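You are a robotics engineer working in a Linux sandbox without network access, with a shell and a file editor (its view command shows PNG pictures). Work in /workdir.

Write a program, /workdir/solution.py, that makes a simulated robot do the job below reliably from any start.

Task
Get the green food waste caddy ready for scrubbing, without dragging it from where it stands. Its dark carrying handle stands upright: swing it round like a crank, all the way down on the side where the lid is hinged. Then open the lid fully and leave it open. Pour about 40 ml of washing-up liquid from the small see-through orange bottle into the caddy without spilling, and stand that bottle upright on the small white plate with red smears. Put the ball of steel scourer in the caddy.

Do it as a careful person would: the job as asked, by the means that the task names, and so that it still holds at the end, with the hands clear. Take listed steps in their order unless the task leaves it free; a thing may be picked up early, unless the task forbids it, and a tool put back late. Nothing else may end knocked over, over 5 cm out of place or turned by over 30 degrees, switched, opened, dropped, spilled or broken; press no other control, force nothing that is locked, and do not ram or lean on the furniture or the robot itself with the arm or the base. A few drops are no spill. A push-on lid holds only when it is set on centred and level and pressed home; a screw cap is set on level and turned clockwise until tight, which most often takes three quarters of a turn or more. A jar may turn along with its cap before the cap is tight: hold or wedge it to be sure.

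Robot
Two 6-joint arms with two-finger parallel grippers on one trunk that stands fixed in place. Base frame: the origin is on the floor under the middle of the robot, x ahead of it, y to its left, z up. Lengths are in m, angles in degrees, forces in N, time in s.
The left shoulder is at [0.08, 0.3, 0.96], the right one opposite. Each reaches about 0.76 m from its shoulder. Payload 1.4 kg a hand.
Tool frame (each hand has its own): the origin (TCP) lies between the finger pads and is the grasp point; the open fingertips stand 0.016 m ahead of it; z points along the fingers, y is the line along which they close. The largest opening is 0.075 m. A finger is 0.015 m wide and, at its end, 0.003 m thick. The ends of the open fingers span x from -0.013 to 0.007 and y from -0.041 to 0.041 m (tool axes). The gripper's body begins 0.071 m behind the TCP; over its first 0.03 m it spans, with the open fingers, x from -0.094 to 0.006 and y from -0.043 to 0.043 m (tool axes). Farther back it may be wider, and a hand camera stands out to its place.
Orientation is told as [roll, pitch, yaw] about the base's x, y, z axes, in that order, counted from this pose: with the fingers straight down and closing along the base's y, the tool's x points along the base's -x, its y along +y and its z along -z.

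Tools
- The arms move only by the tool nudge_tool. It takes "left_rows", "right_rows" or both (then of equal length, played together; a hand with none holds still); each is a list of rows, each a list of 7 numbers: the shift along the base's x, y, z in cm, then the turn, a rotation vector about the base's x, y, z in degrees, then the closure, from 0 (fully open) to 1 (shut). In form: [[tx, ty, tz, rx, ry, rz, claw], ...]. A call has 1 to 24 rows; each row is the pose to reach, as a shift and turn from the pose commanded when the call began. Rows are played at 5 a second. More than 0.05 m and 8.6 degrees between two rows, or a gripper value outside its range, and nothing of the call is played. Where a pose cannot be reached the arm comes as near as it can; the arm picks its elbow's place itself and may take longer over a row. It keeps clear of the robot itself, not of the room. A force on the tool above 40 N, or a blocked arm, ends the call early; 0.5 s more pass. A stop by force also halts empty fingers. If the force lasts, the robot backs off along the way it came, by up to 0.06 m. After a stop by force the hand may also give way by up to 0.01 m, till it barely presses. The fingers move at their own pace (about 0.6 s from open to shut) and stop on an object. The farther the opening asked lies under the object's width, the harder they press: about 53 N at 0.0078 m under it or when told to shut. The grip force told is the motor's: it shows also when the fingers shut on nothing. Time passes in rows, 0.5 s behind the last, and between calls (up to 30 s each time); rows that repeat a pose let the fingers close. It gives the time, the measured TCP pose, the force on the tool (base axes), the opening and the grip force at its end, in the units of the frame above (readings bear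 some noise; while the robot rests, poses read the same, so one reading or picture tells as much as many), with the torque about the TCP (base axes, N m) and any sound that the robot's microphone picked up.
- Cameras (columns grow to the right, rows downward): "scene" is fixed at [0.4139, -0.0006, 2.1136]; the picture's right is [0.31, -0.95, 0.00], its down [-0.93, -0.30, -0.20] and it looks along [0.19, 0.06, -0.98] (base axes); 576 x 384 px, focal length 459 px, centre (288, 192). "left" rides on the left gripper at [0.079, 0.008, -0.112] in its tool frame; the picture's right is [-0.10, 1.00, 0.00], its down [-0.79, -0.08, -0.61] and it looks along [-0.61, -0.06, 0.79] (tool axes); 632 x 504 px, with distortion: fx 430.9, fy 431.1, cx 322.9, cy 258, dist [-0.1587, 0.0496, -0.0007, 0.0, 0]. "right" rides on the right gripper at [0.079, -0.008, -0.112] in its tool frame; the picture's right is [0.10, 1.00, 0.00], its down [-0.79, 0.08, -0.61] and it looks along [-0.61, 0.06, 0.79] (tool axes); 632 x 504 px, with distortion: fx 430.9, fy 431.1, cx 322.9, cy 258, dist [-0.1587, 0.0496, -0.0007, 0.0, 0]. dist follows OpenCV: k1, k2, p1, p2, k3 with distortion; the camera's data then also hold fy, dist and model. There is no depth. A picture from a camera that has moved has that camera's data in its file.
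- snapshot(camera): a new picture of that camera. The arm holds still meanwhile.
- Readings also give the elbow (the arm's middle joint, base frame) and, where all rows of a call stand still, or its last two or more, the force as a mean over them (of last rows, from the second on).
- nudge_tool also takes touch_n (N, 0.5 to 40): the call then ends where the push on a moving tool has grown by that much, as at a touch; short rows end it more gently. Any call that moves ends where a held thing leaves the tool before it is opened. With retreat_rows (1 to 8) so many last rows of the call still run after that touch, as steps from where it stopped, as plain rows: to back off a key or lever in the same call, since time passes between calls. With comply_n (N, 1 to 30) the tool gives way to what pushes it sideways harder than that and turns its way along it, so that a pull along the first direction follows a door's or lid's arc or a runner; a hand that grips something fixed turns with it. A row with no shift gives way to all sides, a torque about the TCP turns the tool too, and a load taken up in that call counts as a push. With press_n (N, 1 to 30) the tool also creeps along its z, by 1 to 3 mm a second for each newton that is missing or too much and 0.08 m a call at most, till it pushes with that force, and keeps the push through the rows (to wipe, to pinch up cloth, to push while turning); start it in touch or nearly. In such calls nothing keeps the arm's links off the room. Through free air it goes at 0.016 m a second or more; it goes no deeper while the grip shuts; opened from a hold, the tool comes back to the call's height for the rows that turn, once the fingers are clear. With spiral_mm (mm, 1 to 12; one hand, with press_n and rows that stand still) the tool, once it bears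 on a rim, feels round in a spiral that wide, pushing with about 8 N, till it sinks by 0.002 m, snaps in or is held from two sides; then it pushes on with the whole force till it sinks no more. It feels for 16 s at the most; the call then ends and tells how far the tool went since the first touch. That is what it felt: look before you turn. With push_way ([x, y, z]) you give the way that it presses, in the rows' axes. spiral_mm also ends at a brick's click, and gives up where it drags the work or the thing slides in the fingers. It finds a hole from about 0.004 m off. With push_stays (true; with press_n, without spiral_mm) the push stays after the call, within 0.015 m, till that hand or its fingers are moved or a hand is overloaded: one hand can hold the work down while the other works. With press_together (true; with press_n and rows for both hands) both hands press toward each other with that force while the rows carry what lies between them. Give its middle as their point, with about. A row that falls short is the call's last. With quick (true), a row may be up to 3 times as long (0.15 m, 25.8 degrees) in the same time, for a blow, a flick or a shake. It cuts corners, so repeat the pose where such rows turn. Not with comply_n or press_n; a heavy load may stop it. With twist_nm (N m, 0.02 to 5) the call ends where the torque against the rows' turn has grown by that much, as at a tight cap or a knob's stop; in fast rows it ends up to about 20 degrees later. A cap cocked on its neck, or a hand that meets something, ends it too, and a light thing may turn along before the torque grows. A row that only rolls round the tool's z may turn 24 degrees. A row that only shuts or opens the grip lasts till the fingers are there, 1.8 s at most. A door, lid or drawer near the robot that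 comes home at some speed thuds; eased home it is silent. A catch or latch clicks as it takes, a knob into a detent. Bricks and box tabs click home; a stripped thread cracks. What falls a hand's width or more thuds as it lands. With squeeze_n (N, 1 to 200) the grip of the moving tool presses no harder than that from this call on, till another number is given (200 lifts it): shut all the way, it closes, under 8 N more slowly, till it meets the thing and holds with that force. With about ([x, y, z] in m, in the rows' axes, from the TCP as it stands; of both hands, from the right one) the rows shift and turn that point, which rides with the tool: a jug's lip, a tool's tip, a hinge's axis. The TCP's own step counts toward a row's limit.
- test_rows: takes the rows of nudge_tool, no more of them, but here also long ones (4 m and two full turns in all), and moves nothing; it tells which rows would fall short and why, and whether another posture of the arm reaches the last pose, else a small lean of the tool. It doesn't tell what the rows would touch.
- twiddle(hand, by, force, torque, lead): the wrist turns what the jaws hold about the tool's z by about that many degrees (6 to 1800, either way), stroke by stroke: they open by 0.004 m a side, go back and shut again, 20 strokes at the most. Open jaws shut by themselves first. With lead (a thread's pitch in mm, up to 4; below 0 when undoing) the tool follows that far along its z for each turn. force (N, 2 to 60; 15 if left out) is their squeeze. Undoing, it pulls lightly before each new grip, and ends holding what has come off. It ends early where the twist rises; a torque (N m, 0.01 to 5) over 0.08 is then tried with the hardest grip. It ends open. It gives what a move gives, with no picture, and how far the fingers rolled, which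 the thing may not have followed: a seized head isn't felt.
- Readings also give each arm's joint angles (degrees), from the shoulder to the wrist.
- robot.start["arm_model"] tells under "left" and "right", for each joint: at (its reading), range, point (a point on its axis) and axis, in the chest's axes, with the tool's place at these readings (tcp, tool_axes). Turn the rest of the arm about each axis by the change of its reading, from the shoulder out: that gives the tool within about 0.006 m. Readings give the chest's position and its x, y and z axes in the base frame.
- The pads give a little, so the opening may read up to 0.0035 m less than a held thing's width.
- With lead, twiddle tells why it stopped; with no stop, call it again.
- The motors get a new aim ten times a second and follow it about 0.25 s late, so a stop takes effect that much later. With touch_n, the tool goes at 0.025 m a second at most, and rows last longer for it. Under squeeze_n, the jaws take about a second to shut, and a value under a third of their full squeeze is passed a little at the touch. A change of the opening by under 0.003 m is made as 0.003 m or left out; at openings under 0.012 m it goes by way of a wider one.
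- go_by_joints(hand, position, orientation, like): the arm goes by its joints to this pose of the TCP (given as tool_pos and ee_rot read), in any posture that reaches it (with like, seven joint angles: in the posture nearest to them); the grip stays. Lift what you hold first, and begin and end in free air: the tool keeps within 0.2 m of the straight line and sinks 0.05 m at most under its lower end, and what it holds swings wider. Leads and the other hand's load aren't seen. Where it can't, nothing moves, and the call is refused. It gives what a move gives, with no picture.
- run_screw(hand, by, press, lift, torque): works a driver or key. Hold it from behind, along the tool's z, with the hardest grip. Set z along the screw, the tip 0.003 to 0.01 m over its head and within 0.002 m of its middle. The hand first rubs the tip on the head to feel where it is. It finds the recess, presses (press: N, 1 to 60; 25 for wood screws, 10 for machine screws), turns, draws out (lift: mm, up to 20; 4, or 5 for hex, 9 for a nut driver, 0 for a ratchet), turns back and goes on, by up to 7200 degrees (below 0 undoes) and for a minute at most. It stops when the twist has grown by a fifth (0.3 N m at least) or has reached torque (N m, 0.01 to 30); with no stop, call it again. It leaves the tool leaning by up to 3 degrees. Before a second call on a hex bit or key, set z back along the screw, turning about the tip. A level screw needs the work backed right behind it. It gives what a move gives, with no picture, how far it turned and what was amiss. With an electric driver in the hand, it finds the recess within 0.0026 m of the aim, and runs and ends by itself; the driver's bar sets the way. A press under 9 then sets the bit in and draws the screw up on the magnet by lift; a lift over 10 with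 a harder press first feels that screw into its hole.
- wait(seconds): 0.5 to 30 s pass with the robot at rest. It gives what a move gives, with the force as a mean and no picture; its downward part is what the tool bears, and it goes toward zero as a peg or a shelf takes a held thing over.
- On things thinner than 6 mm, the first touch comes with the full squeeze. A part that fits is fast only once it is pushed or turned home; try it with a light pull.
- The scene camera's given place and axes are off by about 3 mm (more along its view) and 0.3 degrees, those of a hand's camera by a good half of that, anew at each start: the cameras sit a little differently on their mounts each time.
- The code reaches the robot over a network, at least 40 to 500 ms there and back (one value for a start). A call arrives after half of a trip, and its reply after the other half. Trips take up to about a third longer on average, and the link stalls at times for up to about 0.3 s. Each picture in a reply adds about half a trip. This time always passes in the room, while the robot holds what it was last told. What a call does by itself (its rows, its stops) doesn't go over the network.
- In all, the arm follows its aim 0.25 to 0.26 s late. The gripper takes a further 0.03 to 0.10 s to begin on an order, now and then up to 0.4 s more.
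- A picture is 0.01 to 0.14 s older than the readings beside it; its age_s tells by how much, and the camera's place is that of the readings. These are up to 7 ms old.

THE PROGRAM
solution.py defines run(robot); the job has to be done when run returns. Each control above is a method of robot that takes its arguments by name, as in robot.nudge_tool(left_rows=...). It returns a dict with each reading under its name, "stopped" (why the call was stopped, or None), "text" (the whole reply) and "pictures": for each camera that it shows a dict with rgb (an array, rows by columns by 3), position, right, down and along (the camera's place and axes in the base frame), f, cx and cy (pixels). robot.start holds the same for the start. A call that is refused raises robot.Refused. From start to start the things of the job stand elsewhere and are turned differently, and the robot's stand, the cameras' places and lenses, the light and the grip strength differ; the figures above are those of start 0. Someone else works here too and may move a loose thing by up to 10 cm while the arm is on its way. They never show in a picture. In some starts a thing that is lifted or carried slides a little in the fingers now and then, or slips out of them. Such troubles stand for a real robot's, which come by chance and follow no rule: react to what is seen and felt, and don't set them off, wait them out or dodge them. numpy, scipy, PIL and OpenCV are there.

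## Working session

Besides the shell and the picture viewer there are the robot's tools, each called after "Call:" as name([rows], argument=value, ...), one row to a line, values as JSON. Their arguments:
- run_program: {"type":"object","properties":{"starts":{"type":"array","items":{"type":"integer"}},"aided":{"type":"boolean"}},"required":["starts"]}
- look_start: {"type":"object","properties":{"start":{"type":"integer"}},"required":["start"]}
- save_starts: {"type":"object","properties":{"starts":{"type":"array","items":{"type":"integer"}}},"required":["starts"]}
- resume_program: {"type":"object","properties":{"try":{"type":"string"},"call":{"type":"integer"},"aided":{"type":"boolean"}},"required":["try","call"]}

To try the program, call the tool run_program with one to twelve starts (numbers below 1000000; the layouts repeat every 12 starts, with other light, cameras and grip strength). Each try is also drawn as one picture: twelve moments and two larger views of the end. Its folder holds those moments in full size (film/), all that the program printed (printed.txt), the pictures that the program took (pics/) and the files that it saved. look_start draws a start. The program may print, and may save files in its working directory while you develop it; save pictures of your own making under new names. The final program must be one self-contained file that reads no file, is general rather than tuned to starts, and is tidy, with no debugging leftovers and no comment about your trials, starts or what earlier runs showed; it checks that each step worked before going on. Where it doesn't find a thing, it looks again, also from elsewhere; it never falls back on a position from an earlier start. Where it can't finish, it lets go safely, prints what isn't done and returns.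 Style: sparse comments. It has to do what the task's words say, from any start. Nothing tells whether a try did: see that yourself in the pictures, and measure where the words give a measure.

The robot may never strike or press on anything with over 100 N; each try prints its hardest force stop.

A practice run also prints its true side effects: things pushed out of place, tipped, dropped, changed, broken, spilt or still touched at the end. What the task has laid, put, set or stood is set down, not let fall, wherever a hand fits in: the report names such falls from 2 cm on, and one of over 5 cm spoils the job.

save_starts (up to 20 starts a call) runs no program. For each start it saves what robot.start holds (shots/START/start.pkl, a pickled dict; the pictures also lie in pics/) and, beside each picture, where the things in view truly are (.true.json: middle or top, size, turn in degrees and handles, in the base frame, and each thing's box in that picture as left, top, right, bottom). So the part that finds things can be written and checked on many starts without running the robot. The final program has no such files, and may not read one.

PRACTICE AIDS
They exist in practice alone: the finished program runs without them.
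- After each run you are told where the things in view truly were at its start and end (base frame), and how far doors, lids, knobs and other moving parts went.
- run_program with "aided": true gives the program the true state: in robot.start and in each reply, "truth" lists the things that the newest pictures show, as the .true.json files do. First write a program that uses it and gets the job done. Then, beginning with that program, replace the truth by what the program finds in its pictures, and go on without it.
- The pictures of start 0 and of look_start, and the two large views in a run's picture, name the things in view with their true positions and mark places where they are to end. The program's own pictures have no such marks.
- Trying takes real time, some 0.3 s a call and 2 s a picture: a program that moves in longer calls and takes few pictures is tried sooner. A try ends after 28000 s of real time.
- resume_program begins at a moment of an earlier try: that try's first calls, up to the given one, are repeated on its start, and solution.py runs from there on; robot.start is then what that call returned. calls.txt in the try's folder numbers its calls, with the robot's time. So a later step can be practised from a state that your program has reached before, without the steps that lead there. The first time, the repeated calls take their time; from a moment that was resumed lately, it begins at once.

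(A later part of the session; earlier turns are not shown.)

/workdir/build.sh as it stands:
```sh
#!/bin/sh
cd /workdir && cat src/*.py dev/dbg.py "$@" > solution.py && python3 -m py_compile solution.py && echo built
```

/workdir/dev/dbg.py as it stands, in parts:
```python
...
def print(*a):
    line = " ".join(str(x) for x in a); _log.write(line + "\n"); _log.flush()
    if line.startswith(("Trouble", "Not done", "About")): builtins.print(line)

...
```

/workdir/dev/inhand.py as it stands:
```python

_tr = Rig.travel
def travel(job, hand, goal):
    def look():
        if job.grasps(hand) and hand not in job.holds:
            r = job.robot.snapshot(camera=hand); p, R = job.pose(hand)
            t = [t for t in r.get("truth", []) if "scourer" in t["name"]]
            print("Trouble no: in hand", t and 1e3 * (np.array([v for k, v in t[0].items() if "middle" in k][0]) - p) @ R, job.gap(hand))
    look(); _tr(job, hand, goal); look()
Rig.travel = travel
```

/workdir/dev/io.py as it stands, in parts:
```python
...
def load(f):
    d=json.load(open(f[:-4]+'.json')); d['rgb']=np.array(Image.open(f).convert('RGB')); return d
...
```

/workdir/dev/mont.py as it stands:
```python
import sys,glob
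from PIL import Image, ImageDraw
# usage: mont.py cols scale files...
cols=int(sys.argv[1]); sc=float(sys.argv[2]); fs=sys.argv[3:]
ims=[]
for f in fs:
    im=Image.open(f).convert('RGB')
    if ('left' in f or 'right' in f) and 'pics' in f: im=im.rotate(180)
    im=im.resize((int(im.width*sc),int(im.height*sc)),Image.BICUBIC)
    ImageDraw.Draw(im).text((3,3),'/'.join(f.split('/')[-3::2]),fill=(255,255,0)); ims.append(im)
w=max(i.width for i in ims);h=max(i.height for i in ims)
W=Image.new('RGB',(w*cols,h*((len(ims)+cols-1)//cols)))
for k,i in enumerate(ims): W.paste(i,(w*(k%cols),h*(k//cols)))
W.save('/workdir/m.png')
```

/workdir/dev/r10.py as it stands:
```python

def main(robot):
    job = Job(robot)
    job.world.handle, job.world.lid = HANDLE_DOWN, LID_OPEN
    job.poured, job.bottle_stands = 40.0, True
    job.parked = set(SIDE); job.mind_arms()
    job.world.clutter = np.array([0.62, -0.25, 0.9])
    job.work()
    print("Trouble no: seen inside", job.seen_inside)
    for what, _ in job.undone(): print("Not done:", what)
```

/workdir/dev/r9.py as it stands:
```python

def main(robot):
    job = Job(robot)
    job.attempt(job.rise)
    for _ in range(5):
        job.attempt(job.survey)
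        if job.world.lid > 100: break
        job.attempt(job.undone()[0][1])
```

Call:
resume_program(try="045_start131", call=155, aided=true)

```text
start 131: the program crashed; ended at 288 s after 16 calls; force stops 0; side effects: scourer is still touched; picture: runs/051_start131/film.png
truly, at the start (base frame, m): food waste caddy handle middle [0.513, 0.016, 1.105], turned to 0.0 degrees (shut -94.0, open 94.0); food waste caddy lid middle [0.512, 0.015, 1.065], turned to -0.0 degrees (shut 0.0, open 108.0); washing-up liquid bottle middle [0.587, -0.231, 0.969], turned -161.0 degrees; food waste caddy middle [0.512, 0.016, 0.979], turned -6.0 degrees; side plate middle [0.419, -0.277, 0.91], turned 176.0 degrees; steel scourer middle [0.492, 0.201, 0.912], turned 137.0 degrees
truly, at the end (base frame, m): food waste caddy handle middle [0.519, 0.089, 1.025], turned to -94.0 degrees (shut -94.0, open 94.0); food waste caddy lid middle [0.519, 0.112, 1.126], turned to 108.0 degrees (shut 0.0, open 108.0); washing-up liquid bottle middle [0.426, -0.275, 0.976], turned -128.0 degrees; food waste caddy middle [0.515, 0.014, 0.979], turned -3.0 degrees; side plate middle [0.419, -0.277, 0.91], turned 176.0 degrees; steel scourer middle [0.49, 0.197, 0.932], turned 137.0 degrees; coffee pot middle [0.79, 0.34, 1.0], turned -120.0 degrees; clear soap dispenser middle [0.708, -0.291, 0.972], turned -70.0 degrees; crumpled paper towel middle [0.701, -0.367, 0.918], its own corners [[0.655, -0.313, 0.9], [0.757, -0.404, 0.892], [0.775, -0.369, 0.9], [0.665, -0.304, 0.902]], 55% lying open; soap pump middle [0.703, -0.296, 1.056], slid to -0.0 (shut 0.0, open 0.009); scouring powder canister middle [0.717, -0.195, 1.013], turned -18.0 degrees; powder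 lid middle [0.717, -0.195, 1.124], turned -18.0 degrees
truly, parts that move: food waste caddy handle turns from -94 (shut) to 94 (open) degrees: 0 at the start, -94 to 0 on the way, -94 at the end; food waste caddy lid turns from 0 (shut) to 108 (open) degrees: -0 at the start, -0 to 108 on the way, 108 at the end; soap pump slides from 0 (shut) to 9 (open) mm: -0 at the start, -0 to -0 on the way, -0 at the end
Traceback (most recent call last):
  File "solution.py", line 1865, in run
    try: main(robot)
         ~~~~^^^^^^^
  File "solution.py", line 1884, in main
    job.work()
    ~~~~~~~~^^
  File "solution.py", line 1728, in work
    worked = seen and self.attempt(step)
                      ~~~~~~~~~~~~^^^^^^
  File "solution.py", line 1704, in attempt
    action(*args)
    ~~~~~~^^^^^^^
  File "solution.py", line 1655, in put_scourer
    self.travel(hand, poses[0])
    ~~~~~~~~~~~^^^^^^^^^^^^^^^^
  File "solution.py", line 1875, in travel
    look(); _tr(job, hand, goal); look()
    ~~~~^^
  File "solution.py", line 1874, in look
    print("Trouble no: in hand", t and 1e3 * (np.array([v for k, v in t[0].items() if "middle" in k][0]) - p) @ R, job.gap(hand))
                                                       ~~~~~~~~~~~~~~~~~~~~~~~~~~~~~~~~~~~~~~~~~~~~~^^^
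IndexError: list index out of range
```

Call:
resume_program(try="045_start122", call=224, aided=true)

```text
start 122: the program crashed; ended at 330 s after 15 calls; force stops 0; side effects: scourer is still touched; picture: runs/052_start122/film.png
truly, at the start (base frame, m): food waste caddy handle middle [0.678, 0.026, 1.105], turned to 0.0 degrees (shut -94.0, open 94.0); food waste caddy lid middle [0.679, 0.026, 1.065], turned to -0.0 degrees (shut 0.0, open 108.0); washing-up liquid bottle middle [0.657, -0.205, 0.969], turned -58.0 degrees; food waste caddy middle [0.678, 0.025, 0.979], turned 119.0 degrees; side plate middle [0.459, -0.243, 0.91], turned 15.0 degrees; steel scourer middle [0.524, 0.172, 0.912], turned -121.0 degrees; left pan cupboard door middle [0.402, 0.484, 0.51], turned to 0.0 degrees (shut 0.0, open 108.0)
truly, at the end (base frame, m): food waste caddy handle middle [0.612, -0.012, 1.025], turned to -94.0 degrees (shut -94.0, open 94.0); food waste caddy lid middle [0.591, -0.023, 1.126], turned to 108.0 degrees (shut 0.0, open 108.0); washing-up liquid bottle middle [0.448, -0.241, 0.976], turned -111.0 degrees; food waste caddy middle [0.679, 0.021, 0.979], turned 117.0 degrees; side plate middle [0.459, -0.243, 0.91], turned 15.0 degrees; steel scourer middle [0.523, 0.176, 0.935], turned -121.0 degrees; coffee pot middle [0.84, 0.39, 1.0], turned -120.0 degrees; scouring powder canister middle [0.767, -0.145, 1.013], turned -18.0 degrees; powder lid middle [0.767, -0.145, 1.124], turned -18.0 degrees
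truly, parts that move: food waste caddy handle turns from -94 (shut) to 94 (open) degrees: 0 at the start, -94 to 0 on the way, -94 at the end; food waste caddy lid turns from 0 (shut) to 108 (open) degrees: -0 at the start, -0 to 108 on the way, 108 at the end; left pan cupboard door turns from 0 (shut) to 108 (open) degrees: 0 at the start, 0 to 0 on the way, 0 at the end; right pan cupboard door turns from 0 (shut) to 108 (open) degrees: 0 at the start, 0 to 0 on the way, 0 at the end
Traceback (most recent call last):
  File "solution.py", line 1865, in run
    try: main(robot)
         ~~~~^^^^^^^
  File "solution.py", line 1884, in main
    job.work()
    ~~~~~~~~^^
  File "solution.py", line 1728, in work
    worked = seen and self.attempt(step)
                      ~~~~~~~~~~~~^^^^^^
  File "solution.py", line 1704, in attempt
    action(*args)
    ~~~~~~^^^^^^^
  File "solution.py", line 1655, in put_scourer
    self.travel(hand, poses[0])
    ~~~~~~~~~~~^^^^^^^^^^^^^^^^
  File "solution.py", line 1875, in travel
    look(); _tr(job, hand, goal); look()
    ~~~~^^
  File "solution.py", line 1874, in look
    print("Trouble no: in hand", t and 1e3 * (np.array([v for k, v in t[0].items() if "middle" in k][0]) - p) @ R, job.gap(hand))
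                                                       ~~~~~~~~~~~~~~~~~~~~~~~~~~~~~~~~~~~~~~~~~~~~~^^^
IndexError: list index out of range
```

```bash
cd /workdir; grep -m2 true runs/051_start131/moves.txt; find . -name "*.true.json" | head -1 | xargs cat | python3 -c "import json,sys; d=json.load(sys.stdin); print([t for t in (d if isinstance(d,list) else d.get('things',d)) if 'scourer' in str(t)])"; grep -v true runs/051_start131/moves.txt | tail -7;  grep -v true runs/052_start122/moves.txt | tail -7; python3 dev/mont.py 2 0.9 $(ls runs/051_start131/pics/*left.png | tail -1) $(ls runs/052_start122/pics/*left.png | tail -1)
```

```text
   true food waste caddy {'centre': [0.519, 0.089, 1.025], 'moves': 'turns', 'axis': [1.0, -0.05, 0.0], 'pivot': [0.515, 0.014, 1.03], 'now': -94.0, 'shut_open': [-94.0, 94.0]}
   true food waste caddy {'centre': [0.519, 0.112, 1.126], 'moves': 'turns', 'axis': [-1.0, 0.05, 0.0], 'pivot': [0.518, 0.084, 1.059], 'now': 108.0, 'shut_open': [0.0, 108.0]}
[{'name': 'steel scourer', 'centre': [0.569, 0.271, 0.912], 'size': [0.062, 0.05, 0.025], 'yaw': -96.0, 'tilt': 0, 'foot_top_z': [0.9, 0.925], 'box': [273, 36, 296, 64]}]
10 snap left #4
11 280.4 nudge_tool l n3 cmd [489. 195. 907.] [-81.2  60.9  -4.4] read [490. 198. 914.] [-80.1  60.3  -3.3] F [2.5, 1.6, 3.8] gap 75.1
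12 281.4 nudge_tool l n1 cmd [489. 195. 904.] [-81.2  60.9  -4.4] read [490. 198. 914.] [-80.1  60.3  -3.3] F [0.3, 1.2, 4.0] gap 75.1
13 282.5 nudge_tool l n1 cmd [489. 195. 902.] [-81.2  60.9  -4.4] read [490. 198. 914.] [-79.9  60.3  -3.3] F [1.7, 0.4, 5.5] gap 75.1
14 285.6 nudge_tool l n3 cmd [489. 195. 902.] [-81.2  60.9  -4.4] read [487. 197. 914.] [-80.9  60.4  -4.6] F [1.5, 1.5, 4.7] gap 52.0
15 286.8 nudge_tool l n2 cmd [490. 195. 932.] [-81.2  60.9  -4.4] read [489. 195. 934.] [-80.9  60.4  -4.2] F [0.4, 0.8, -0.2] gap 52.0
16 snap left #4
9 snap left #4
10 324.4 nudge_tool l n3 cmd [527. 173. 918.] [-32.1  59.2   1.9] read [528. 174. 925.] [-32.7  58.6   1.6] F [-0.6, 0.9, 1.3] gap 75.0
11 325.2 nudge_tool l n1 cmd [525. 173. 915.] [-32.1  59.2   1.9] read [526. 173. 920.] [-32.8  58.8   1.5] F [6.8, -0.1, 4.1] gap 75.0
12 325.9 nudge_tool l n1 cmd [524. 173. 918.] [-32.1  59.2   1.9] read [526. 173. 920.] [-32.8  58.8   1.5] F [3.5, -1.8, 1.8] gap 75.0
13 328.1 nudge_tool l n3 cmd [524. 173. 918.] [-32.1  59.2   1.9] read [525. 173. 920.] [-32.8  58.8   1.3] F [-0.9, 0.8, 1.0] gap 60.6
14 329.0 nudge_tool l n2 cmd [524. 173. 948.] [-32.1  59.2   1.9] read [523. 174. 942.] [-33.5  59.9   0.5] F [-1.2, 0.7, -2.5] gap 60.6
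15 snap left #4
```

View /workdir/m.png

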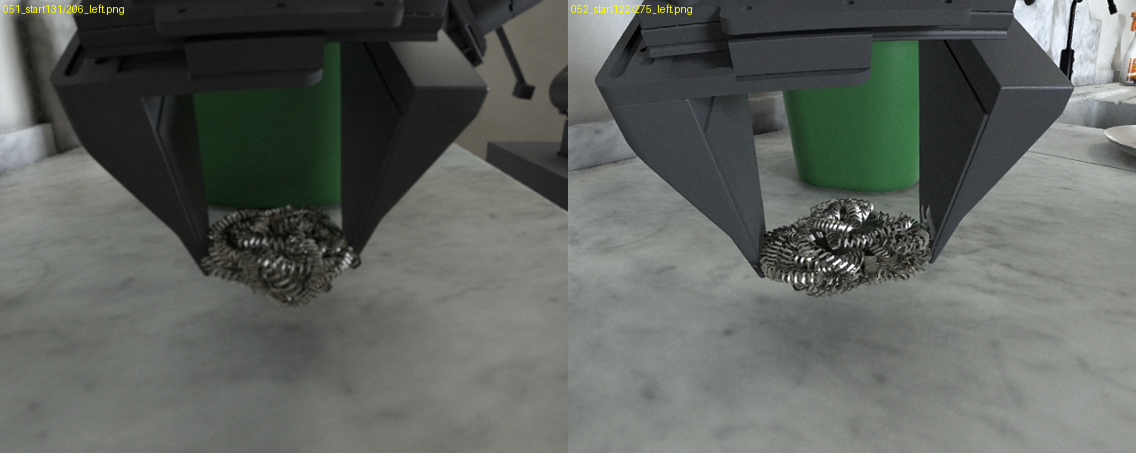

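```bash
cd /workdir; sed -i 's/np.array(\[v for k, v in t\[0\].items() if "middle" in k\]\[0\])/np.array(t[0]["centre"])/' dev/inhand.py; ./build.sh dev/inhand.py dev/r10.py
```

```text
built
```

Call:
resume_program(try="045_start131", call=155, aided=true)

```text
start 131: the program ran to its end; ended at 314 s after 29 calls; force stops 0; side effects: none; picture: runs/053_start131/film.png
truly, at the start (base frame, m): food waste caddy handle middle [0.513, 0.016, 1.105], turned to 0.0 degrees (shut -94.0, open 94.0); food waste caddy lid middle [0.512, 0.015, 1.065], turned to -0.0 degrees (shut 0.0, open 108.0); washing-up liquid bottle middle [0.587, -0.231, 0.969], turned -161.0 degrees; food waste caddy middle [0.512, 0.016, 0.979], turned -6.0 degrees; side plate middle [0.419, -0.277, 0.91], turned 176.0 degrees; steel scourer middle [0.492, 0.201, 0.912], turned 137.0 degrees
truly, at the end (base frame, m): food waste caddy handle middle [0.519, 0.089, 1.025], turned to -94.0 degrees (shut -94.0, open 94.0); food waste caddy lid middle [0.519, 0.112, 1.126], turned to 108.0 degrees (shut 0.0, open 108.0); washing-up liquid bottle middle [0.426, -0.275, 0.976], turned -128.0 degrees; food waste caddy middle [0.515, 0.014, 0.979], turned -3.0 degrees; side plate middle [0.419, -0.277, 0.91], turned 176.0 degrees; steel scourer middle [0.498, -0.003, 0.916], turned 12.0 degrees; clear soap dispenser middle [0.708, -0.291, 0.972], turned -70.0 degrees; crumpled paper towel middle [0.701, -0.367, 0.918], its own corners [[0.655, -0.313, 0.9], [0.757, -0.404, 0.892], [0.775, -0.369, 0.9], [0.665, -0.304, 0.902]], 55% lying open; soap pump middle [0.703, -0.296, 1.056], slid to -0.0 (shut 0.0, open 0.009); scouring powder canister middle [0.717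, -0.195, 1.013], turned -18.0 degrees; powder lid middle [0.717, -0.195, 1.124], turned -18.0 degrees
truly, parts that move: food waste caddy handle turns from -94 (shut) to 94 (open) degrees: 0 at the start, -94 to 0 on the way, -94 at the end; food waste caddy lid turns from 0 (shut) to 108 (open) degrees: -0 at the start, -0 to 108 on the way, 108 at the end; soap pump slides from 0 (shut) to 9 (open) mm: -0 at the start, -0 to -0 on the way, -0 at the end
Trouble no: in hand [8.  1.1 6.2] 0.052
Trouble no: in hand [12.5 -0.8  8.4] 0.052
Trouble no: seen inside True
```

Call:
resume_program(try="045_start122", call=224, aided=true)

```text
start 122: the program ran to its end; ended at 349 s after 27 calls; force stops 0; side effects: none; picture: runs/054_start122/film.png
truly, at the start (base frame, m): food waste caddy handle middle [0.678, 0.026, 1.105], turned to 0.0 degrees (shut -94.0, open 94.0); food waste caddy lid middle [0.679, 0.026, 1.065], turned to -0.0 degrees (shut 0.0, open 108.0); washing-up liquid bottle middle [0.657, -0.205, 0.969], turned -58.0 degrees; food waste caddy middle [0.678, 0.025, 0.979], turned 119.0 degrees; side plate middle [0.459, -0.243, 0.91], turned 15.0 degrees; steel scourer middle [0.524, 0.172, 0.912], turned -121.0 degrees; left pan cupboard door middle [0.402, 0.484, 0.51], turned to 0.0 degrees (shut 0.0, open 108.0)
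truly, at the end (base frame, m): food waste caddy handle middle [0.612, -0.012, 1.025], turned to -94.0 degrees (shut -94.0, open 94.0); food waste caddy lid middle [0.591, -0.023, 1.126], turned to 108.0 degrees (shut 0.0, open 108.0); washing-up liquid bottle middle [0.448, -0.241, 0.976], turned -111.0 degrees; food waste caddy middle [0.679, 0.021, 0.979], turned 117.0 degrees; side plate middle [0.459, -0.243, 0.91], turned 15.0 degrees; steel scourer middle [0.665, 0.016, 0.916], turned -59.0 degrees
truly, parts that move: food waste caddy handle turns from -94 (shut) to 94 (open) degrees: 0 at the start, -94 to 0 on the way, -94 at the end; food waste caddy lid turns from 0 (shut) to 108 (open) degrees: -0 at the start, -0 to 108 on the way, 108 at the end; left pan cupboard door turns from 0 (shut) to 108 (open) degrees: 0 at the start, 0 to 0 on the way, 0 at the end; right pan cupboard door turns from 0 (shut) to 108 (open) degrees: 0 at the start, 0 to 0 on the way, 0 at the end; soap pump slides from 0 (shut) to 9 (open) mm: -0 at the start, -0 to -0 on the way, -0 at the end
Trouble no: in hand [2.7 2.9 7. ] 0.0606
Trouble no: in hand [4.7 3.6 7.3] 0.0606
Trouble no: seen inside True
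```

```bash
cd /workdir; ls runs/045_start129/pics/*.png | head -30 | xargs -n1 basename | tr '\n' ' '; python3 - <<'E'
from PIL import Image
import glob, numpy as np, cv2
fs = sorted(glob.glob('runs/045_start129/pics/*_scene.png'))
print([f[-13:-10] for f in fs])
a = np.array(Image.open(fs[1]).convert('RGB')).astype(int)
g = (a[...,1] > a[...,0] + 15) & (a[...,1] > a[...,2] + 15); c = np.median(np.argwhere(g), 0).astype(int)
t = [cv2.resize(np.array(Image.open(f).convert('RGB'))[c[0]-70:c[0]+70, c[1]-70:c[1]+70], (420, 420), interpolation=cv2.INTER_CUBIC) for f in (fs[1], fs[2], fs[3])]
Image.fromarray(np.hstack(t)).save('m.png')
E
```

```text
000_left.png 000_right.png 000_scene.png 002_scene.png 003_left.png 004_right.png 008_left.png 014_left.png 021_left.png 024_left.png 031_scene.png 035_left.png 041_left.png 043_left.png 048_left.png 053_left.png 057_left.png 062_left.png 068_left.png 075_scene.png 079_right.png 082_right.png 088_right.png 097_right.png 102_right.png 107_scene.png 109_right.png 123_scene.png 125_right.png 138_scene.png ['000', '002', '031', '075', '107', '123', '138', '151', '157', '168', '183', '193']
```

View /workdir/m.png

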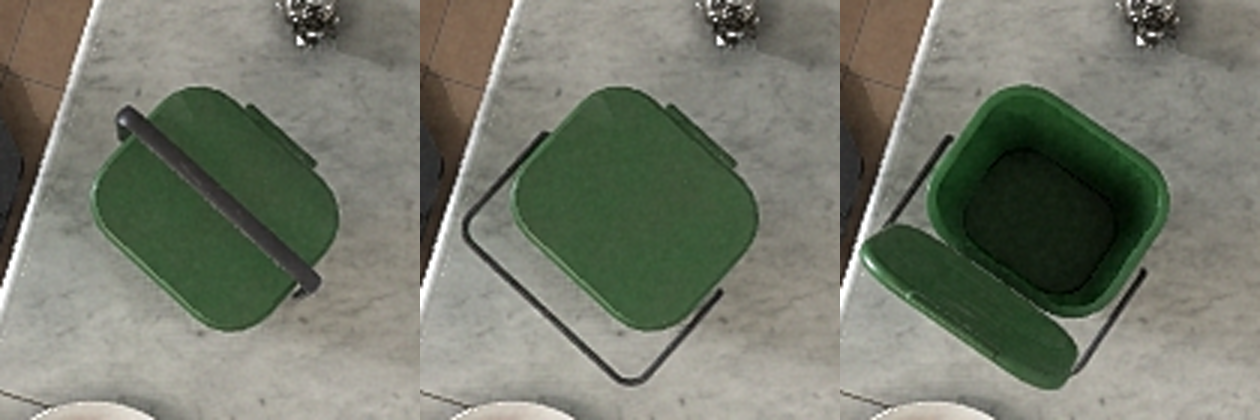

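```bash
cd /workdir; python3 dev/mont.py 4 0.5 runs/045_start129/pics/{035,041,043,048,053,057,062,068}_left.png; sed -n '/^def hook_plan/,/^def pinch_plans/p' src/d_ways.py; sed -n 26,70p runs/045_start129/calls.txt | tr '\n' ';'
```

```text
def hook_plan(world, hand):
    """The lower fingertip of the open hand goes under the lid's tab, lifts, works farther in and swings the lid over.

    It works in slantwise, with a sawing stroke along the tab, since the friction of a straight push is enough to tip the caddy.
    """
    radius, lift, saw = np.array(HOOK_STEPS).T
    lid = np.maximum.accumulate(np.maximum(lift, 0))
    spots = HINGE + apply(swing(lift), vec(0, -radius, 0))
    inward = world.axes[:, 1]

    def way(x):
        R, wander = blend(x[:, 1:], (lid - 8) / 91)
        lower = -np.sign(R[:, 0, 2, 1])
        tip = vec(np.where(R[:, 0, :, 0] @ inward > 0, 0.0065, -0.005), lower * OPEN / 2, 0.016)
        p = world.place(spots + vec(x[:, :1] - np.copysign(0.022, x[:, :1]) * saw, 0, 0)) - apply(R, tip[:, None])
        p[:, [0, -1]] -= 0.02 * R[..., 2][:, [0, -1]]
        face = (-lower[:, None] * R[:, 0, :, 1]) @ world.axes
        slope, cant = np.degrees(np.arctan2(face[:, 1], face[:, 2])), np.degrees(np.arcsin(np.abs(face[:, 0])))
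        head_on = np.maximum(45 - angle(R[:, 0, :, 2], inward), 0) / 300
        return p, R, np.maximum((np.abs(slope - 20) - 2) / 7, (cant - 6) / 14)[:, None], wander + head_on + 3 * np.abs(x[:, 0])

    plan = cheapest(Plan(world, hand, way, [-0.024, -85, -10, lo] + 2 * [-85, -10, min(lo, -30)], [0.024, 85, 40, hi] + 2 * [85, 80, max(hi, 30)],
                         hand_balls(hand, OPEN), near={"lid": -0.003, "body": 0.0, "handle": 0.012}, lid=lid)
                    for lo, hi in ((-115, -55), (55, 115)))
    plan.tip = (world.place(spots[2] + [plan.x[0], 0, 0]) - plan.p[2]) @ plan.R[2]
    plan.lid = lid
    return plan


def pinch_plan(world, hand, nearest, farthest):
    """The upper corner of the shut fingertips bears on a short side of the lid, within a range from the hinge, and turns with it."""
    away, lid = np.array(PINCH_STEPS).T
    side = SIDE[hand] * np.sign(world.axes[1, 0])
    inward = -side * world.axes[:, 0]

    def way(x):
        R = spin(vec(0, 0, x[:, 2:3] * lid)) @ world.axes @ swing(x[:, 1:2] * lid) @ world.axes.T @ aim(x[:, None, 3:])
        toward = inward @ R
        spots = world.place(HINGE + apply(swing(lid), vec(side * (0.0833 + away), -x[:, :1], 0.0055)))
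        p = spots - apply(R, PINCH_TIP) - 0.002 * np.abs(toward[..., 1:2]) * inward
        p[:, [0, -1]] -= 0.015 * R[..., 2][:, [0, -1]]
        lean, askew = -np.degrees(np.arcsin(toward[..., 0])), angle(R[..., 2], inward)
        upright = np.maximum((np.abs(lean - 9) - 2) / (8 + 0.1 * lid), (angle(R[:, :1, :, 0], -UP) - 20) / 25)
        return p, R, np.maximum((askew - 35) / (48 - 0.27 * lid), upright), 0.5 * (1 - x[:, 1] + np.abs(x[:, 2])) + askew[:, 0] / 200 + 10 * np.abs(x[:, 0] - 0.08)

    plan = Plan(world, hand, way, [nearest, 0, -0.4, -85, -10, -45], [farthest, 1, 0.4, 85, 45, 45], hand_balls(hand, 0),
                near={"lid": -0.002, "body": -0.001, "handle": 0.008}, lid=lid)
    plan.inward, plan.lid = inward, lid
    return plan


def pinch_plans(world):
26 32.2 s snapshot;27 37.9 s nudge_tool;28 40.8 s nudge_tool;29 41.0 s snapshot;30 43.0 s nudge_tool;31 43.9 s nudge_tool;32 44.7 s nudge_tool;33 45.6 s nudge_tool;34 45.7 s snapshot;35 47.1 s nudge_tool;36 47.3 s snapshot;37 48.5 s nudge_tool;38 49.4 s nudge_tool;39 50.2 s nudge_tool;40 50.3 s snapshot;41 51.3 s nudge_tool;42 52.8 s nudge_tool;43 53.6 s nudge_tool;44 53.8 s snapshot;45 56.1 s nudge_tool;46 57.3 s nudge_tool;47 58.2 s nudge_tool;48 58.3 s snapshot;49 60.5 s nudge_tool;50 61.4 s nudge_tool;51 63.0 s nudge_tool;52 63.1 s snapshot;53 65.4 s nudge_tool;54 66.9 s nudge_tool;55 68.3 s nudge_tool;56 69.2 s nudge_tool;57 69.3 s snapshot;58 71.9 s nudge_tool;59 73.6 s nudge_tool;60 75.6 s nudge_tool;61 78.7 s nudge_tool;62 78.8 s snapshot;63 83.4 s nudge_tool;64 86.5 s nudge_tool;65 86.6 s snapshot;66 88.3 s nudge_tool;67 89.2 s nudge_tool;68 89.3 s snapshot;69 90.9 s nudge_tool;70 91.8 s nudge_tool;
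```

View /workdir/m.png

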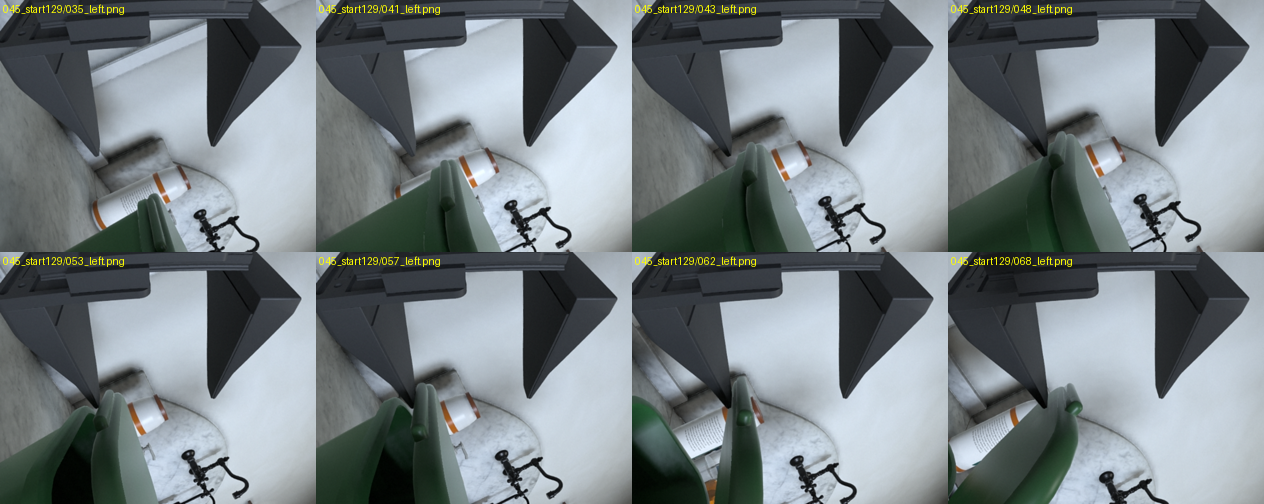

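```bash
cd /workdir; ./build.sh dev/r9.py; grep -n "HOOK_STEPS =" -A3 src/d_ways.py; cat t13.py
```

```text
built
7:HOOK_STEPS = [(0.2, -4, 0), (0.17, -3, 0), (0.143, -2.8, 0), (0.1428, 8, 0), (0.136, 9, 1), (0.133, 10, 0), (0.133, 21, 0), (0.133, 32, 0),
8-              (0.132, 44, 0), (0.131, 56, 0), (0.13, 68, 0), (0.129, 84, 0), (0.128, 99, 0), (0.14, 85, 0), (0.17, 72, 0)]
9-PINCH_STEPS = [(0.05, 0), (0.015, 0), (0, 0), (0, 7), (0, 18), (0, 36), (0, 56), (0, 78), (0, 100), (0.035, 100)]
10-PINCH_TIP = np.array([-0.005, 0, 0.016])
__name__ = 'x'
exec(open('/workdir/dev/sv.py').read())
# where the fingertip corners were in the lid's frame at each check of a hook
for D in sorted(sum((glob.glob('runs/%s' % a) for a in sys.argv[1:]), [])):
    states = pickle.load(open(D + '/states.pkl', 'rb'))
    log = {int(m[1]): m for m in (re.match(r'#(\d+) t\d+ ([lr]) cad (\w+) sup (\S+) .* x \[(.*?)\] own \[(.*?)\]', l) for l in open(D + '/log.txt')) if m}
    pics = [f for f in sorted(glob.glob(D + '/pics/*.png')) if not os.path.basename(f).startswith('000')]; k = 0; gap = {}; out = []
    for l in open(D + '/moves.txt'):
        for h, g in re.findall(r' ([lr]) n\d+ cmd.*? gap ([\d.]+)', l): gap['left' if h == 'l' else 'right'] = float(g) / 1000
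        m = re.match(r'(\d+) snap (\w+) #(\d+)', l)
        if not m: continue
        f = pics[k]; k += 1; cam = m[2]; n = int(m[3])
        if n not in log or cam == 'scene' or gap.get(cam, 0) < 0.07: continue
        own = np.array(log[n][6].split(), float); x = np.array(log[n][5].split(), float) * [1e-3, 1e-3, 1e-3, 1, 1, 1]
        d, w, h = pickle.loads(states[int(m[1])])
        if own[0] < 85 or own[1] > 90 or w['lid'] > 90: continue
        j = Job.__new__(Job); j.__dict__.update(d); j.world = W = World(); W.__dict__.update(w)
        pic = json.load(open(f[:-4] + '.json')); pic['rgb'] = np.zeros((8, 8, 3))
        v = hand_view(pic, cam, gap[cam], j.mount[cam], lambda *pose: j.true_pose(cam, *pose)); p, R = v.tool
        T = spin(x[3:]); o, A = p + x[:3] + T @ (W.origin - p), T @ W.axes
        lower = -np.sign(R[2, 1]); tips = np.array([[a, lower * OPEN / 2, 0.016] for a in (0.0065, -0.005)])
        loc = ((p + tips @ R.T - o) @ A - HINGE) @ swing(own[1]); t = loc[np.argmax(loc[:, 1])] * 1e3
        if -t[1] > 150 or -t[1] < 100: continue
        face = (-lower * R[:, 1]) @ A; yaw = np.degrees(np.arctan2(R[:, 2] @ A[:, 0], R[:, 2] @ A[:, 1]))
        if own[1] < 1: out.append('\n   yaw %3.0f slope %2.0f cant %3.0f |' % (yaw, np.degrees(np.arctan2(face[1], face[2])), np.degrees(np.arcsin(face[0]))))
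        if own[1] < 80: out.append('%2.0f°%s x%3.0f r%3.0f z%4.1f (%2.0f) |' % (own[1], '' if log[n][3] == 'ok' else '!', t[0], -t[1], t[2], 1e3 * np.linalg.norm(x[:2])))
    if out: print(D[5:].replace('_start', ' '), 'L%d' % (int(D.split('start')[1]) % 12), *out)
```

Call:
run_program(starts=[129,117,105,93], aided=true)

```text
start 129: the program ran to its end; ended at 81 s after 62 calls; force stops 0; side effects: none; picture: runs/055_start129/film.png
truly, at the start (base frame, m): food waste caddy handle middle [0.506, -0.014, 1.105], turned to 0.0 degrees (shut -94.0, open 94.0); food waste caddy lid middle [0.508, -0.013, 1.065], turned to -0.0 degrees (shut 0.0, open 108.0); washing-up liquid bottle middle [0.661, -0.263, 0.969], turned 88.0 degrees; side plate middle [0.489, -0.278, 0.91], turned -173.0 degrees; steel scourer middle [0.539, 0.193, 0.912], turned -52.0 degrees; left pan cupboard door middle [0.402, 0.434, 0.51], turned to 0.0 degrees (shut 0.0, open 108.0); crumpled paper towel middle [0.751, -0.367, 0.918], its own corners [[0.705, -0.313, 0.9], [0.807, -0.404, 0.892], [0.825, -0.369, 0.9], [0.715, -0.304, 0.902]], 55% lying open
truly, at the end (base frame, m): food waste caddy handle middle [0.477, -0.081, 1.025], turned to -94.0 degrees (shut -94.0, open 94.0); food waste caddy lid middle [0.471, -0.103, 1.125], turned to 108.0 degrees (shut 0.0, open 108.0); washing-up liquid bottle middle [0.661, -0.263, 0.969], turned 88.0 degrees; food waste caddy middle [0.5, -0.009, 0.979], turned 162.0 degrees; side plate middle [0.489, -0.278, 0.91], turned -173.0 degrees; steel scourer middle [0.539, 0.193, 0.912], turned -52.0 degrees
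truly, parts that move: food waste caddy handle turns from -94 (shut) to 94 (open) degrees: 0 at the start, -94 to 0 on the way, -94 at the end; food waste caddy lid turns from 0 (shut) to 108 (open) degrees: -0 at the start, -0 to 108 on the way, 108 at the end; left pan cupboard door turns from 0 (shut) to 108 (open) degrees: 0 at the start, 0 to 0 on the way, 0 at the end; soap pump slides from 0 (shut) to 9 (open) mm: -0 at the start, -0 to -0 on the way, -0 at the end

start 117: the program ran to its end; ended at 89 s after 63 calls; force stops 0; side effects: none; picture: runs/055_start117/film.png
truly, at the start (base frame, m): food waste caddy handle middle [0.506, -0.014, 1.105], turned to 0.0 degrees (shut -94.0, open 94.0); food waste caddy lid middle [0.508, -0.013, 1.065], turned to -0.0 degrees (shut 0.0, open 108.0); washing-up liquid bottle middle [0.661, -0.263, 0.969], turned 88.0 degrees; food waste caddy middle [0.507, -0.014, 0.979], turned 155.0 degrees; side plate middle [0.489, -0.278, 0.91], turned -173.0 degrees; steel scourer middle [0.539, 0.193, 0.912], turned -52.0 degrees; left pan cupboard door middle [0.402, 0.434, 0.51], turned to 0.0 degrees (shut 0.0, open 108.0); crumpled paper towel middle [0.751, -0.367, 0.918], its own corners [[0.705, -0.313, 0.9], [0.807, -0.404, 0.892], [0.825, -0.369, 0.9], [0.715, -0.304, 0.902]], 55% lying open
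truly, at the end (base frame, m): food waste caddy handle middle [0.475, -0.081, 1.025], turned to -94.0 degrees (shut -94.0, open 94.0); food waste caddy lid middle [0.466, -0.101, 1.126], turned to 108.0 degrees (shut 0.0, open 108.0); washing-up liquid bottle middle [0.661, -0.263, 0.969], turned 88.0 degrees; food waste caddy middle [0.507, -0.013, 0.979], turned 155.0 degrees; side plate middle [0.489, -0.278, 0.91], turned -173.0 degrees; steel scourer middle [0.539, 0.193, 0.912], turned -52.0 degrees
truly, parts that move: food waste caddy handle turns from -94 (shut) to 94 (open) degrees: 0 at the start, -94 to 0 on the way, -94 at the end; food waste caddy lid turns from 0 (shut) to 108 (open) degrees: -0 at the start, -0 to 108 on the way, 108 at the end; left pan cupboard door turns from 0 (shut) to 108 (open) degrees: 0 at the start, 0 to 0 on the way, 0 at the end; soap pump slides from 0 (shut) to 9 (open) mm: -0 at the start, -0 to -0 on the way, -0 at the end

start 105: the program ran to its end; ended at 83 s after 62 calls; force stops 0; side effects: none; picture: runs/055_start105/film.png
truly, at the start (base frame, m): food waste caddy handle middle [0.506, -0.014, 1.105], turned to 0.0 degrees (shut -94.0, open 94.0); food waste caddy lid middle [0.508, -0.013, 1.065], turned to -0.0 degrees (shut 0.0, open 108.0); washing-up liquid bottle middle [0.661, -0.263, 0.969], turned 88.0 degrees; food waste caddy middle [0.507, -0.014, 0.979], turned 155.0 degrees; side plate middle [0.489, -0.278, 0.91], turned -173.0 degrees; steel scourer middle [0.539, 0.193, 0.912], turned -52.0 degrees; left pan cupboard door middle [0.402, 0.434, 0.51], turned to 0.0 degrees (shut 0.0, open 108.0); crumpled paper towel middle [0.751, -0.367, 0.918], its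 own corners [[0.705, -0.313, 0.9], [0.807, -0.404, 0.892], [0.825, -0.369, 0.9], [0.715, -0.304, 0.902]], 55% lying open
truly, at the end (base frame, m): food waste caddy handle middle [0.475, -0.08, 1.025], turned to -94.0 degrees (shut -94.0, open 94.0); food waste caddy lid middle [0.466, -0.101, 1.126], turned to 108.0 degrees (shut 0.0, open 108.0); washing-up liquid bottle middle [0.661, -0.263, 0.969], turned 88.0 degrees; food waste caddy middle [0.507, -0.013, 0.979], turned 155.0 degrees; side plate middle [0.489, -0.278, 0.91], turned -173.0 degrees; steel scourer middle [0.539, 0.193, 0.912], turned -52.0 degrees
truly, parts that move: food waste caddy handle turns from -94 (shut) to 94 (open) degrees: 0 at the start, -94 to 0 on the way, -94 at the end; food waste caddy lid turns from 0 (shut) to 108 (open) degrees: -0 at the start, -0 to 108 on the way, 108 at the end; left pan cupboard door turns from 0 (shut) to 108 (open) degrees: 0 at the start, 0 to 0 on the way, 0 at the end; soap pump slides from 0 (shut) to 9 (open) mm: -0 at the start, -0 to -0 on the way, -0 at the end

start 93: the program ran to its end; ended at 85 s after 65 calls; force stops 0; side effects: none; picture: runs/055_start93/film.png
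truly, at the start (base frame, m): food waste caddy handle middle [0.506, -0.014, 1.105], turned to 0.0 degrees (shut -94.0, open 94.0); food waste caddy lid middle [0.508, -0.013, 1.065], turned to -0.0 degrees (shut 0.0, open 108.0); washing-up liquid bottle middle [0.661, -0.263, 0.969], turned 88.0 degrees; food waste caddy middle [0.507, -0.014, 0.979], turned 155.0 degrees; side plate middle [0.489, -0.278, 0.91], turned -173.0 degrees; steel scourer middle [0.539, 0.193, 0.912], turned -52.0 degrees; left pan cupboard door middle [0.402, 0.434, 0.51], turned to 0.0 degrees (shut 0.0, open 108.0); crumpled paper towel middle [0.751, -0.367, 0.918], its own corners [[0.705, -0.313, 0.9], [0.807, -0.404, 0.892], [0.825, -0.369, 0.9], [0.715, -0.304, 0.902]], 55% lying open
truly, at the end (base frame, m): food waste caddy handle middle [0.475, -0.08, 1.025], turned to -94.0 degrees (shut -94.0, open 94.0); food waste caddy lid middle [0.466, -0.101, 1.126], turned to 108.0 degrees (shut 0.0, open 108.0); washing-up liquid bottle middle [0.661, -0.263, 0.969], turned 88.0 degrees; food waste caddy middle [0.507, -0.013, 0.979], turned 155.0 degrees; side plate middle [0.489, -0.278, 0.91], turned -173.0 degrees; steel scourer middle [0.539, 0.193, 0.912], turned -52.0 degrees
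truly, parts that move: food waste caddy handle turns from -94 (shut) to 94 (open) degrees: 0 at the start, -94 to 0 on the way, -94 at the end; food waste caddy lid turns from 0 (shut) to 108 (open) degrees: -0 at the start, -0 to 108 on the way, 108 at the end; left pan cupboard door turns from 0 (shut) to 108 (open) degrees: 0 at the start, 0 to 0 on the way, 0 at the end; soap pump slides from 0 (shut) to 9 (open) mm: -0 at the start, -0 to -0 on the way, -0 at the end
```

```bash
cd /workdir; python3 t13.py '055*'; grep -v "'moves'" runs/055_start129/moves.txt | sed -n '/#7/,$p' | cut -c1-170; grep "plans\|^#" runs/055_start129/log.txt | cut -c1-150 | tail -14
```

```text
055 105 L9 
   yaw -64 slope 19 cant  -4 |  0° x  0 r143 z-5.9 ( 1) | 10° x  2 r144 z-2.2 ( 0) | 12° x  1 r135 z-3.7 ( 1) | 33° x  4 r134 z-0.8 ( 1) | 69° x  4 r130 z-0.9 ( 2) |
055 117 L9 
   yaw -53 slope 20 cant  -6 |  0° x  2 r144 z-6.0 ( 1) |  9° x  3 r144 z-1.2 ( 1) | 12° x  2 r133 z-3.3 ( 2) | 33° x  3 r132 z-0.7 ( 2) | 69° x  3 r130 z-0.0 ( 1) |
055 129 L9 
   yaw -45 slope 20 cant   4 |  0° x  1 r143 z-5.8 ( 0) |  9° x  0 r143 z-1.2 ( 1) | 10° x  1 r134 z-0.1 ( 1) | 34° x -1 r132 z-0.7 ( 3) | 68° x  1 r129 z 4.8 ( 2) |
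055 93 L9 
   yaw -62 slope 21 cant  -1 |  0° x -2 r143 z-6.2 ( 2) | 10° x -2 r144 z-1.5 ( 1) | 12° x -0 r134 z-3.2 ( 2) | 32° x -1 r131 z-0.9 ( 2) | 70° x  3 r131 z-0.6 ( 3) |
21 snap left #7
   true food waste caddy {'centre': [0.507, -0.014, 0.979], 'yaw': 155.0, 'tilt': 0, 'foot_top_z': [0.9, 1.058]}
22 26.4 nudge_tool l n1 cmd [ 392.  -48. 1082.] [-25.8   2.   72.8] read [ 394.  -50. 1082.] [-26.3   2.2  72.6] F [1.2, -2.9, 2.0] gap 49.9
23 28.5 nudge_tool l n7 cmd [ 387.  -61. 1039.] [-26.6   4.2 102.7] read [ 388.  -60. 1043.] [-26.6   3.9 102.1] F [-1.0, -0.1, 2.5] gap 49.9
24 30.1 nudge_tool l n5 cmd [ 329.  -32. 1043.] [-26.6   4.2 102.6] read [ 330.  -35. 1041.] [-26.8   4.8 103.3] F [3.1, -4.3, -1.1] gap 49.9
25 34.0 nudge_tool l n16 cmd [ 244.  303. 1132.] [-24.8  46.7   4.8] read [ 245.  304. 1129.] [-24.3  46.8   4.8] F [-0.1, -3.0, -4.4] gap 49.9
26 snap scene #8
   true food waste caddy {'centre': [0.507, -0.014, 0.979], 'yaw': 155.0, 'tilt': 0, 'foot_top_z': [0.9, 1.058]}
27 39.6 nudge_tool l n3 cmd [ 244.  303. 1132.] [-24.8  46.7   4.8] read [ 245.  304. 1130.] [-24.4  46.8   4.8] F [-0.7, -0.7, -2.6] gap 74.9
28 42.5 nudge_tool l n11 cmd [ 547.  124. 1089.] [-70.6  11.4 -67.7] read [ 545.  126. 1088.] [-69.7  11.8 -67.8] F [-5.9, 0.5, -0.8] gap 74.9
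29 snap left #9
   true food waste caddy {'centre': [0.507, -0.014, 0.979], 'yaw': 155.0, 'tilt': 0, 'foot_top_z': [0.9, 1.058]}
30 44.7 nudge_tool l n6 cmd [ 541.   78. 1090.] [-70.5  11.3 -66.7] read [ 542.   78. 1090.] [-70.9  11.2 -66.8] F [4.4, -0.1, 1.9] gap 74.9
31 snap left #10
   true food waste caddy {'centre': [0.507, -0.014, 0.979], 'yaw': 155.0, 'tilt': 0, 'foot_top_z': [0.9, 1.058]}
32 46.3 nudge_tool l n3 cmd [ 534.   62. 1091.] [-70.6  11.2 -66.6] read [ 536.   63. 1086.] [-71.   11.5 -67.4] F [6.6, 0.7, 1.9] gap 74.9
33 47.2 nudge_tool l n1 cmd [ 532.   62. 1096.] [-70.6  11.2 -66.6] read [ 535.   62. 1090.] [-71.   11.4 -67.1] F [0.1, 1.4, -1.0] gap 74.9
34 48.0 nudge_tool l n1 cmd [ 531.   62. 1097.] [-70.6  11.2 -66.6] read [ 534.   62. 1092.] [-71.   11.3 -66.9] F [6.8, -0.1, -0.2] gap 74.9
35 snap left #11
   true food waste caddy {'centre': [0.507, -0.014, 0.979], 'yaw': 155.0, 'tilt': 0, 'foot_top_z': [0.9, 1.058]}
36 49.4 nudge_tool l n2 cmd [ 528.   54. 1098.] [-70.6  11.1 -66.5] read [ 530.   54. 1092.] [-70.5  11.2 -66.8] F [10.0, -1.8, 1.3] gap 74.9
37 snap left #12
   true food waste caddy {'centre': [0.507, -0.014, 0.979], 'yaw': 155.0, 'tilt': 0, 'foot_top_z': [0.9, 1.058]}
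38 50.6 nudge_tool l n1 cmd [ 527.   54. 1098.] [-70.7  11.1 -66.5] read [ 529.   55. 1091.] [-70.7  11.7 -67.4] F [1.6, 0.9, -1.5] gap 74.9
39 51.4 nudge_tool l n1 cmd [ 529.   53. 1099.] [-70.7  11.1 -66.5] read [ 529.   54. 1092.] [-70.7  11.6 -67.2] F [-1.0, 1.3, -1.7] gap 74.9
40 52.9 nudge_tool l n4 cmd [ 527.   52. 1126.] [-70.8  11.  -66.6] read [ 530.   53. 1116.] [-70.7  11.8 -67.5] F [-4.4, -0.3, -5.5] gap 74.9
41 53.7 nudge_tool l n1 cmd [ 527.   52. 1130.] [-70.8  11.  -66.6] read [ 530.   53. 1118.] [-70.7  11.7 -67.5] F [-0.9, 0.8, -3.7] gap 74.9
42 snap left #13
   true food waste caddy {'centre': [0.507, -0.014, 0.979], 'yaw': 155.0, 'tilt': 0, 'foot_top_z': [0.9, 1.058]}
43 56.3 nudge_tool l n4 cmd [ 546.   36. 1131.] [-70.7  10.6 -65.9] read [ 546.   38. 1130.] [-70.4  10.8 -65.8] F [-10.5, 2.0, -5.4] gap 74.9
44 57.5 nudge_tool l n3 cmd [ 525.   44. 1130.] [-70.5  10.3 -65.7] read [ 530.   43. 1124.] [-70.2  10.8 -66.2] F [6.2, 0.1, 1.9] gap 74.9
45 58.4 nudge_tool l n1 cmd [ 519.   45. 1129.] [-70.5  10.3 -65.7] read [ 524.   44. 1122.] [-70.1  10.9 -66.2] F [6.9, -1.4, 2.2] gap 74.9
46 snap left #14
   true food waste caddy {'centre': [0.5, -0.013, 0.981], 'yaw': 162.0, 'tilt': 3, 'foot_top_z': [0.899, 1.063]}
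47 60.7 nudge_tool l n4 cmd [ 516.   39. 1158.] [-70.1   9.  -65.1] read [ 522.   42. 1145.] [-69.7   9.9 -65.9] F [-5.5, 1.0, -4.9] gap 74.9
48 61.5 nudge_tool l n1 cmd [ 515.   35. 1160.] [-70.1   9.  -65.1] read [ 520.   38. 1146.] [-69.9   9.9 -66. ] F [-2.2, 1.5, -4.1] gap 74.9
49 63.0 nudge_tool l n4 cmd [ 510.   25. 1183.] [-69.8   7.8 -64.8] read [ 514.   27. 1170.] [-69.5   8.8 -65.6] F [7.6, -1.1, 1.9] gap 74.9
50 snap left #15
   true food waste caddy {'centre': [0.5, -0.009, 0.979], 'yaw': 162.0, 'tilt': 0, 'foot_top_z': [0.9, 1.058]}
51 65.3 nudge_tool l n4 cmd [ 502.   10. 1204.] [-69.4   6.4 -64.1] read [ 506.   12. 1191.] [-69.2   7.5 -64.9] F [-0.3, 0.6, -2.2] gap 74.9
52 66.8 nudge_tool l n4 cmd [ 492.  -10. 1215.] [-67.8   6.  -64.3] read [ 496.   -9. 1206.] [-67.8   6.9 -64.9] F [3.1, -0.5, 0.0] gap 74.9
53 68.3 nudge_tool l n4 cmd [ 480.  -34. 1226.] [-61.5   7.6 -64. ] read [ 485.  -34. 1217.] [-61.5   8.2 -64. ] F [2.0, 0.2, -0.3] gap 74.9
54 69.1 nudge_tool l n1 cmd [ 481.  -30. 1229.] [-61.5   7.6 -64. ] read [ 485.  -32. 1217.] [-61.4   8.5 -64.2] F [-4.0, 0.4, -5.5] gap 74.9
55 snap left #16
   true food waste caddy {'centre': [0.5, -0.009, 0.979], 'yaw': 162.0, 'tilt': 0, 'foot_top_z': [0.9, 1.058]}
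56 71.8 nudge_tool l n5 cmd [ 466.  -65. 1231.] [-53.1  10.3 -63.9] read [ 470.  -67. 1222.] [-53.1  10.8 -63.9] F [3.3, -0.5, 1.7] gap 74.9
57 72.7 nudge_tool l n1 cmd [ 467.  -64. 1237.] [-53.1  10.3 -63.9] read [ 469.  -66. 1228.] [-53.1  10.8 -63.9] F [-2.4, 2.0, -4.7] gap 74.9
58 74.3 nudge_tool l n5 cmd [ 453.  -97. 1228.] [-45.2  13.1 -63.5] read [ 454.  -97. 1222.] [-45.3  13.5 -63.3] F [-1.5, 2.4, -2.8] gap 74.9
59 75.2 nudge_tool l n1 cmd [ 456.  -99. 1232.] [-45.2  13.1 -63.5] read [ 454.  -97. 1235.] [-45.2  12.4 -63.2] F [-5.8, 5.6, -7.5] gap 74.9
60 77.2 nudge_tool l n7 cmd [ 473.  -20. 1271.] [-45.2  13.1 -63.4] read [ 476.  -22. 1264.] [-45.   13.7 -64. ] F [-0.1, 0.2, -2.1] gap 74.9
61 80.5 nudge_tool l n13 cmd [ 245.  303. 1132.] [-24.6  46.5   5.5] read [ 246.  302. 1132.] [-24.   45.9   5.7] F [1.0, -2.4, 3.2] gap 74.9
62 snap scene #17
   true food waste caddy {'centre': [0.5, -0.009, 0.979], 'yaw': 162.0, 'tilt': 0, 'foot_top_z': [0.9, 1.058]}
#5 t16 l cad ok sup 0.95 n 164 surp 0.5 x [ 0.7  0.9  0.6  0.1 -0.   0.2] own [-0.3  0. ] sd [1.1 1.  0.6]
#6 t22 l cad ok sup 0.86 n 261 surp 0.7 x [-1.9 -0.4  0.5  0.1  0.4 -0.1] own [21.3  0. ] sd [0.5 0.7 0.2]
#7 t25 l cad ok sup 0.76 n 241 surp 0.8 x [-1.7  0.9  0.5  0.3  0.4  0.1] own [68.3  0. ] sd [0.7 1.1 0.3]
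#8 t34 survey sup 0.91 cad [503.9 -18.2] yaw 154.8 own [95.8 -0.8]
plans: hook l 0.00; hook l 0.23; hook r 1.10; hook r 2.07
#9 t42 l cad ok sup 0.92 n 82 surp 0.7 x [ 0.  -0.9 -0.4  0.3 -1.  -0.1] own [94.  0.] sd [3.3 3.9 1.6]
#10 t45 l cad ok sup 0.85 n 122 surp 0.2 x [ 0.2  0.4  0.2 -0.1 -0.1 -0. ] own [94.  0.] sd [2.6 2.4 1.1]
#11 t48 l cad ok sup 0.81 n 124 surp 0.2 x [ 0.1  0.6  0.1 -0.  -0.1 -0.1] own [94.  0.] sd [2.8 2.1 1.1]
#12 t49 l cad ok sup 0.80 n 117 surp 0.2 x [-0.3 -0.   0.6  0.   0.1 -0.1] own [94.  0.] sd [3.2 2.4 1. ]
#13 t54 l cad ok sup 0.79 n 115 surp 0.3 x [-0.7  0.4 -0.4 -0.1  0.1 -0.1] own [94.   8.6] sd [3.1 1.7 1.5]
#14 t58 l cad ok sup 0.66 n 107 surp 1.8 x [-0.4 -0.5 -0.5  0.5  0.  -0. ] own [94.  10.5] sd [3.4 2.3 1.7]
#15 t63 l cad ok sup 0.39 n 160 surp 1.1 x [-0.9  2.8 -0.9  0.1  0.6 -0. ] own [94.  34.2] sd [3.2 2.  2. ]
#16 t69 l cad ok sup 0.37 n 140 surp 1.0 x [ 0.   2.5 -2.3  0.4 -0.  -0.2] own [94.  67.6] sd [3.5 2.4 1.8]
#17 t80 survey sup 0.74 cad [498.2 -14.6] yaw 161.3 own [ 95.6 106.1]
```

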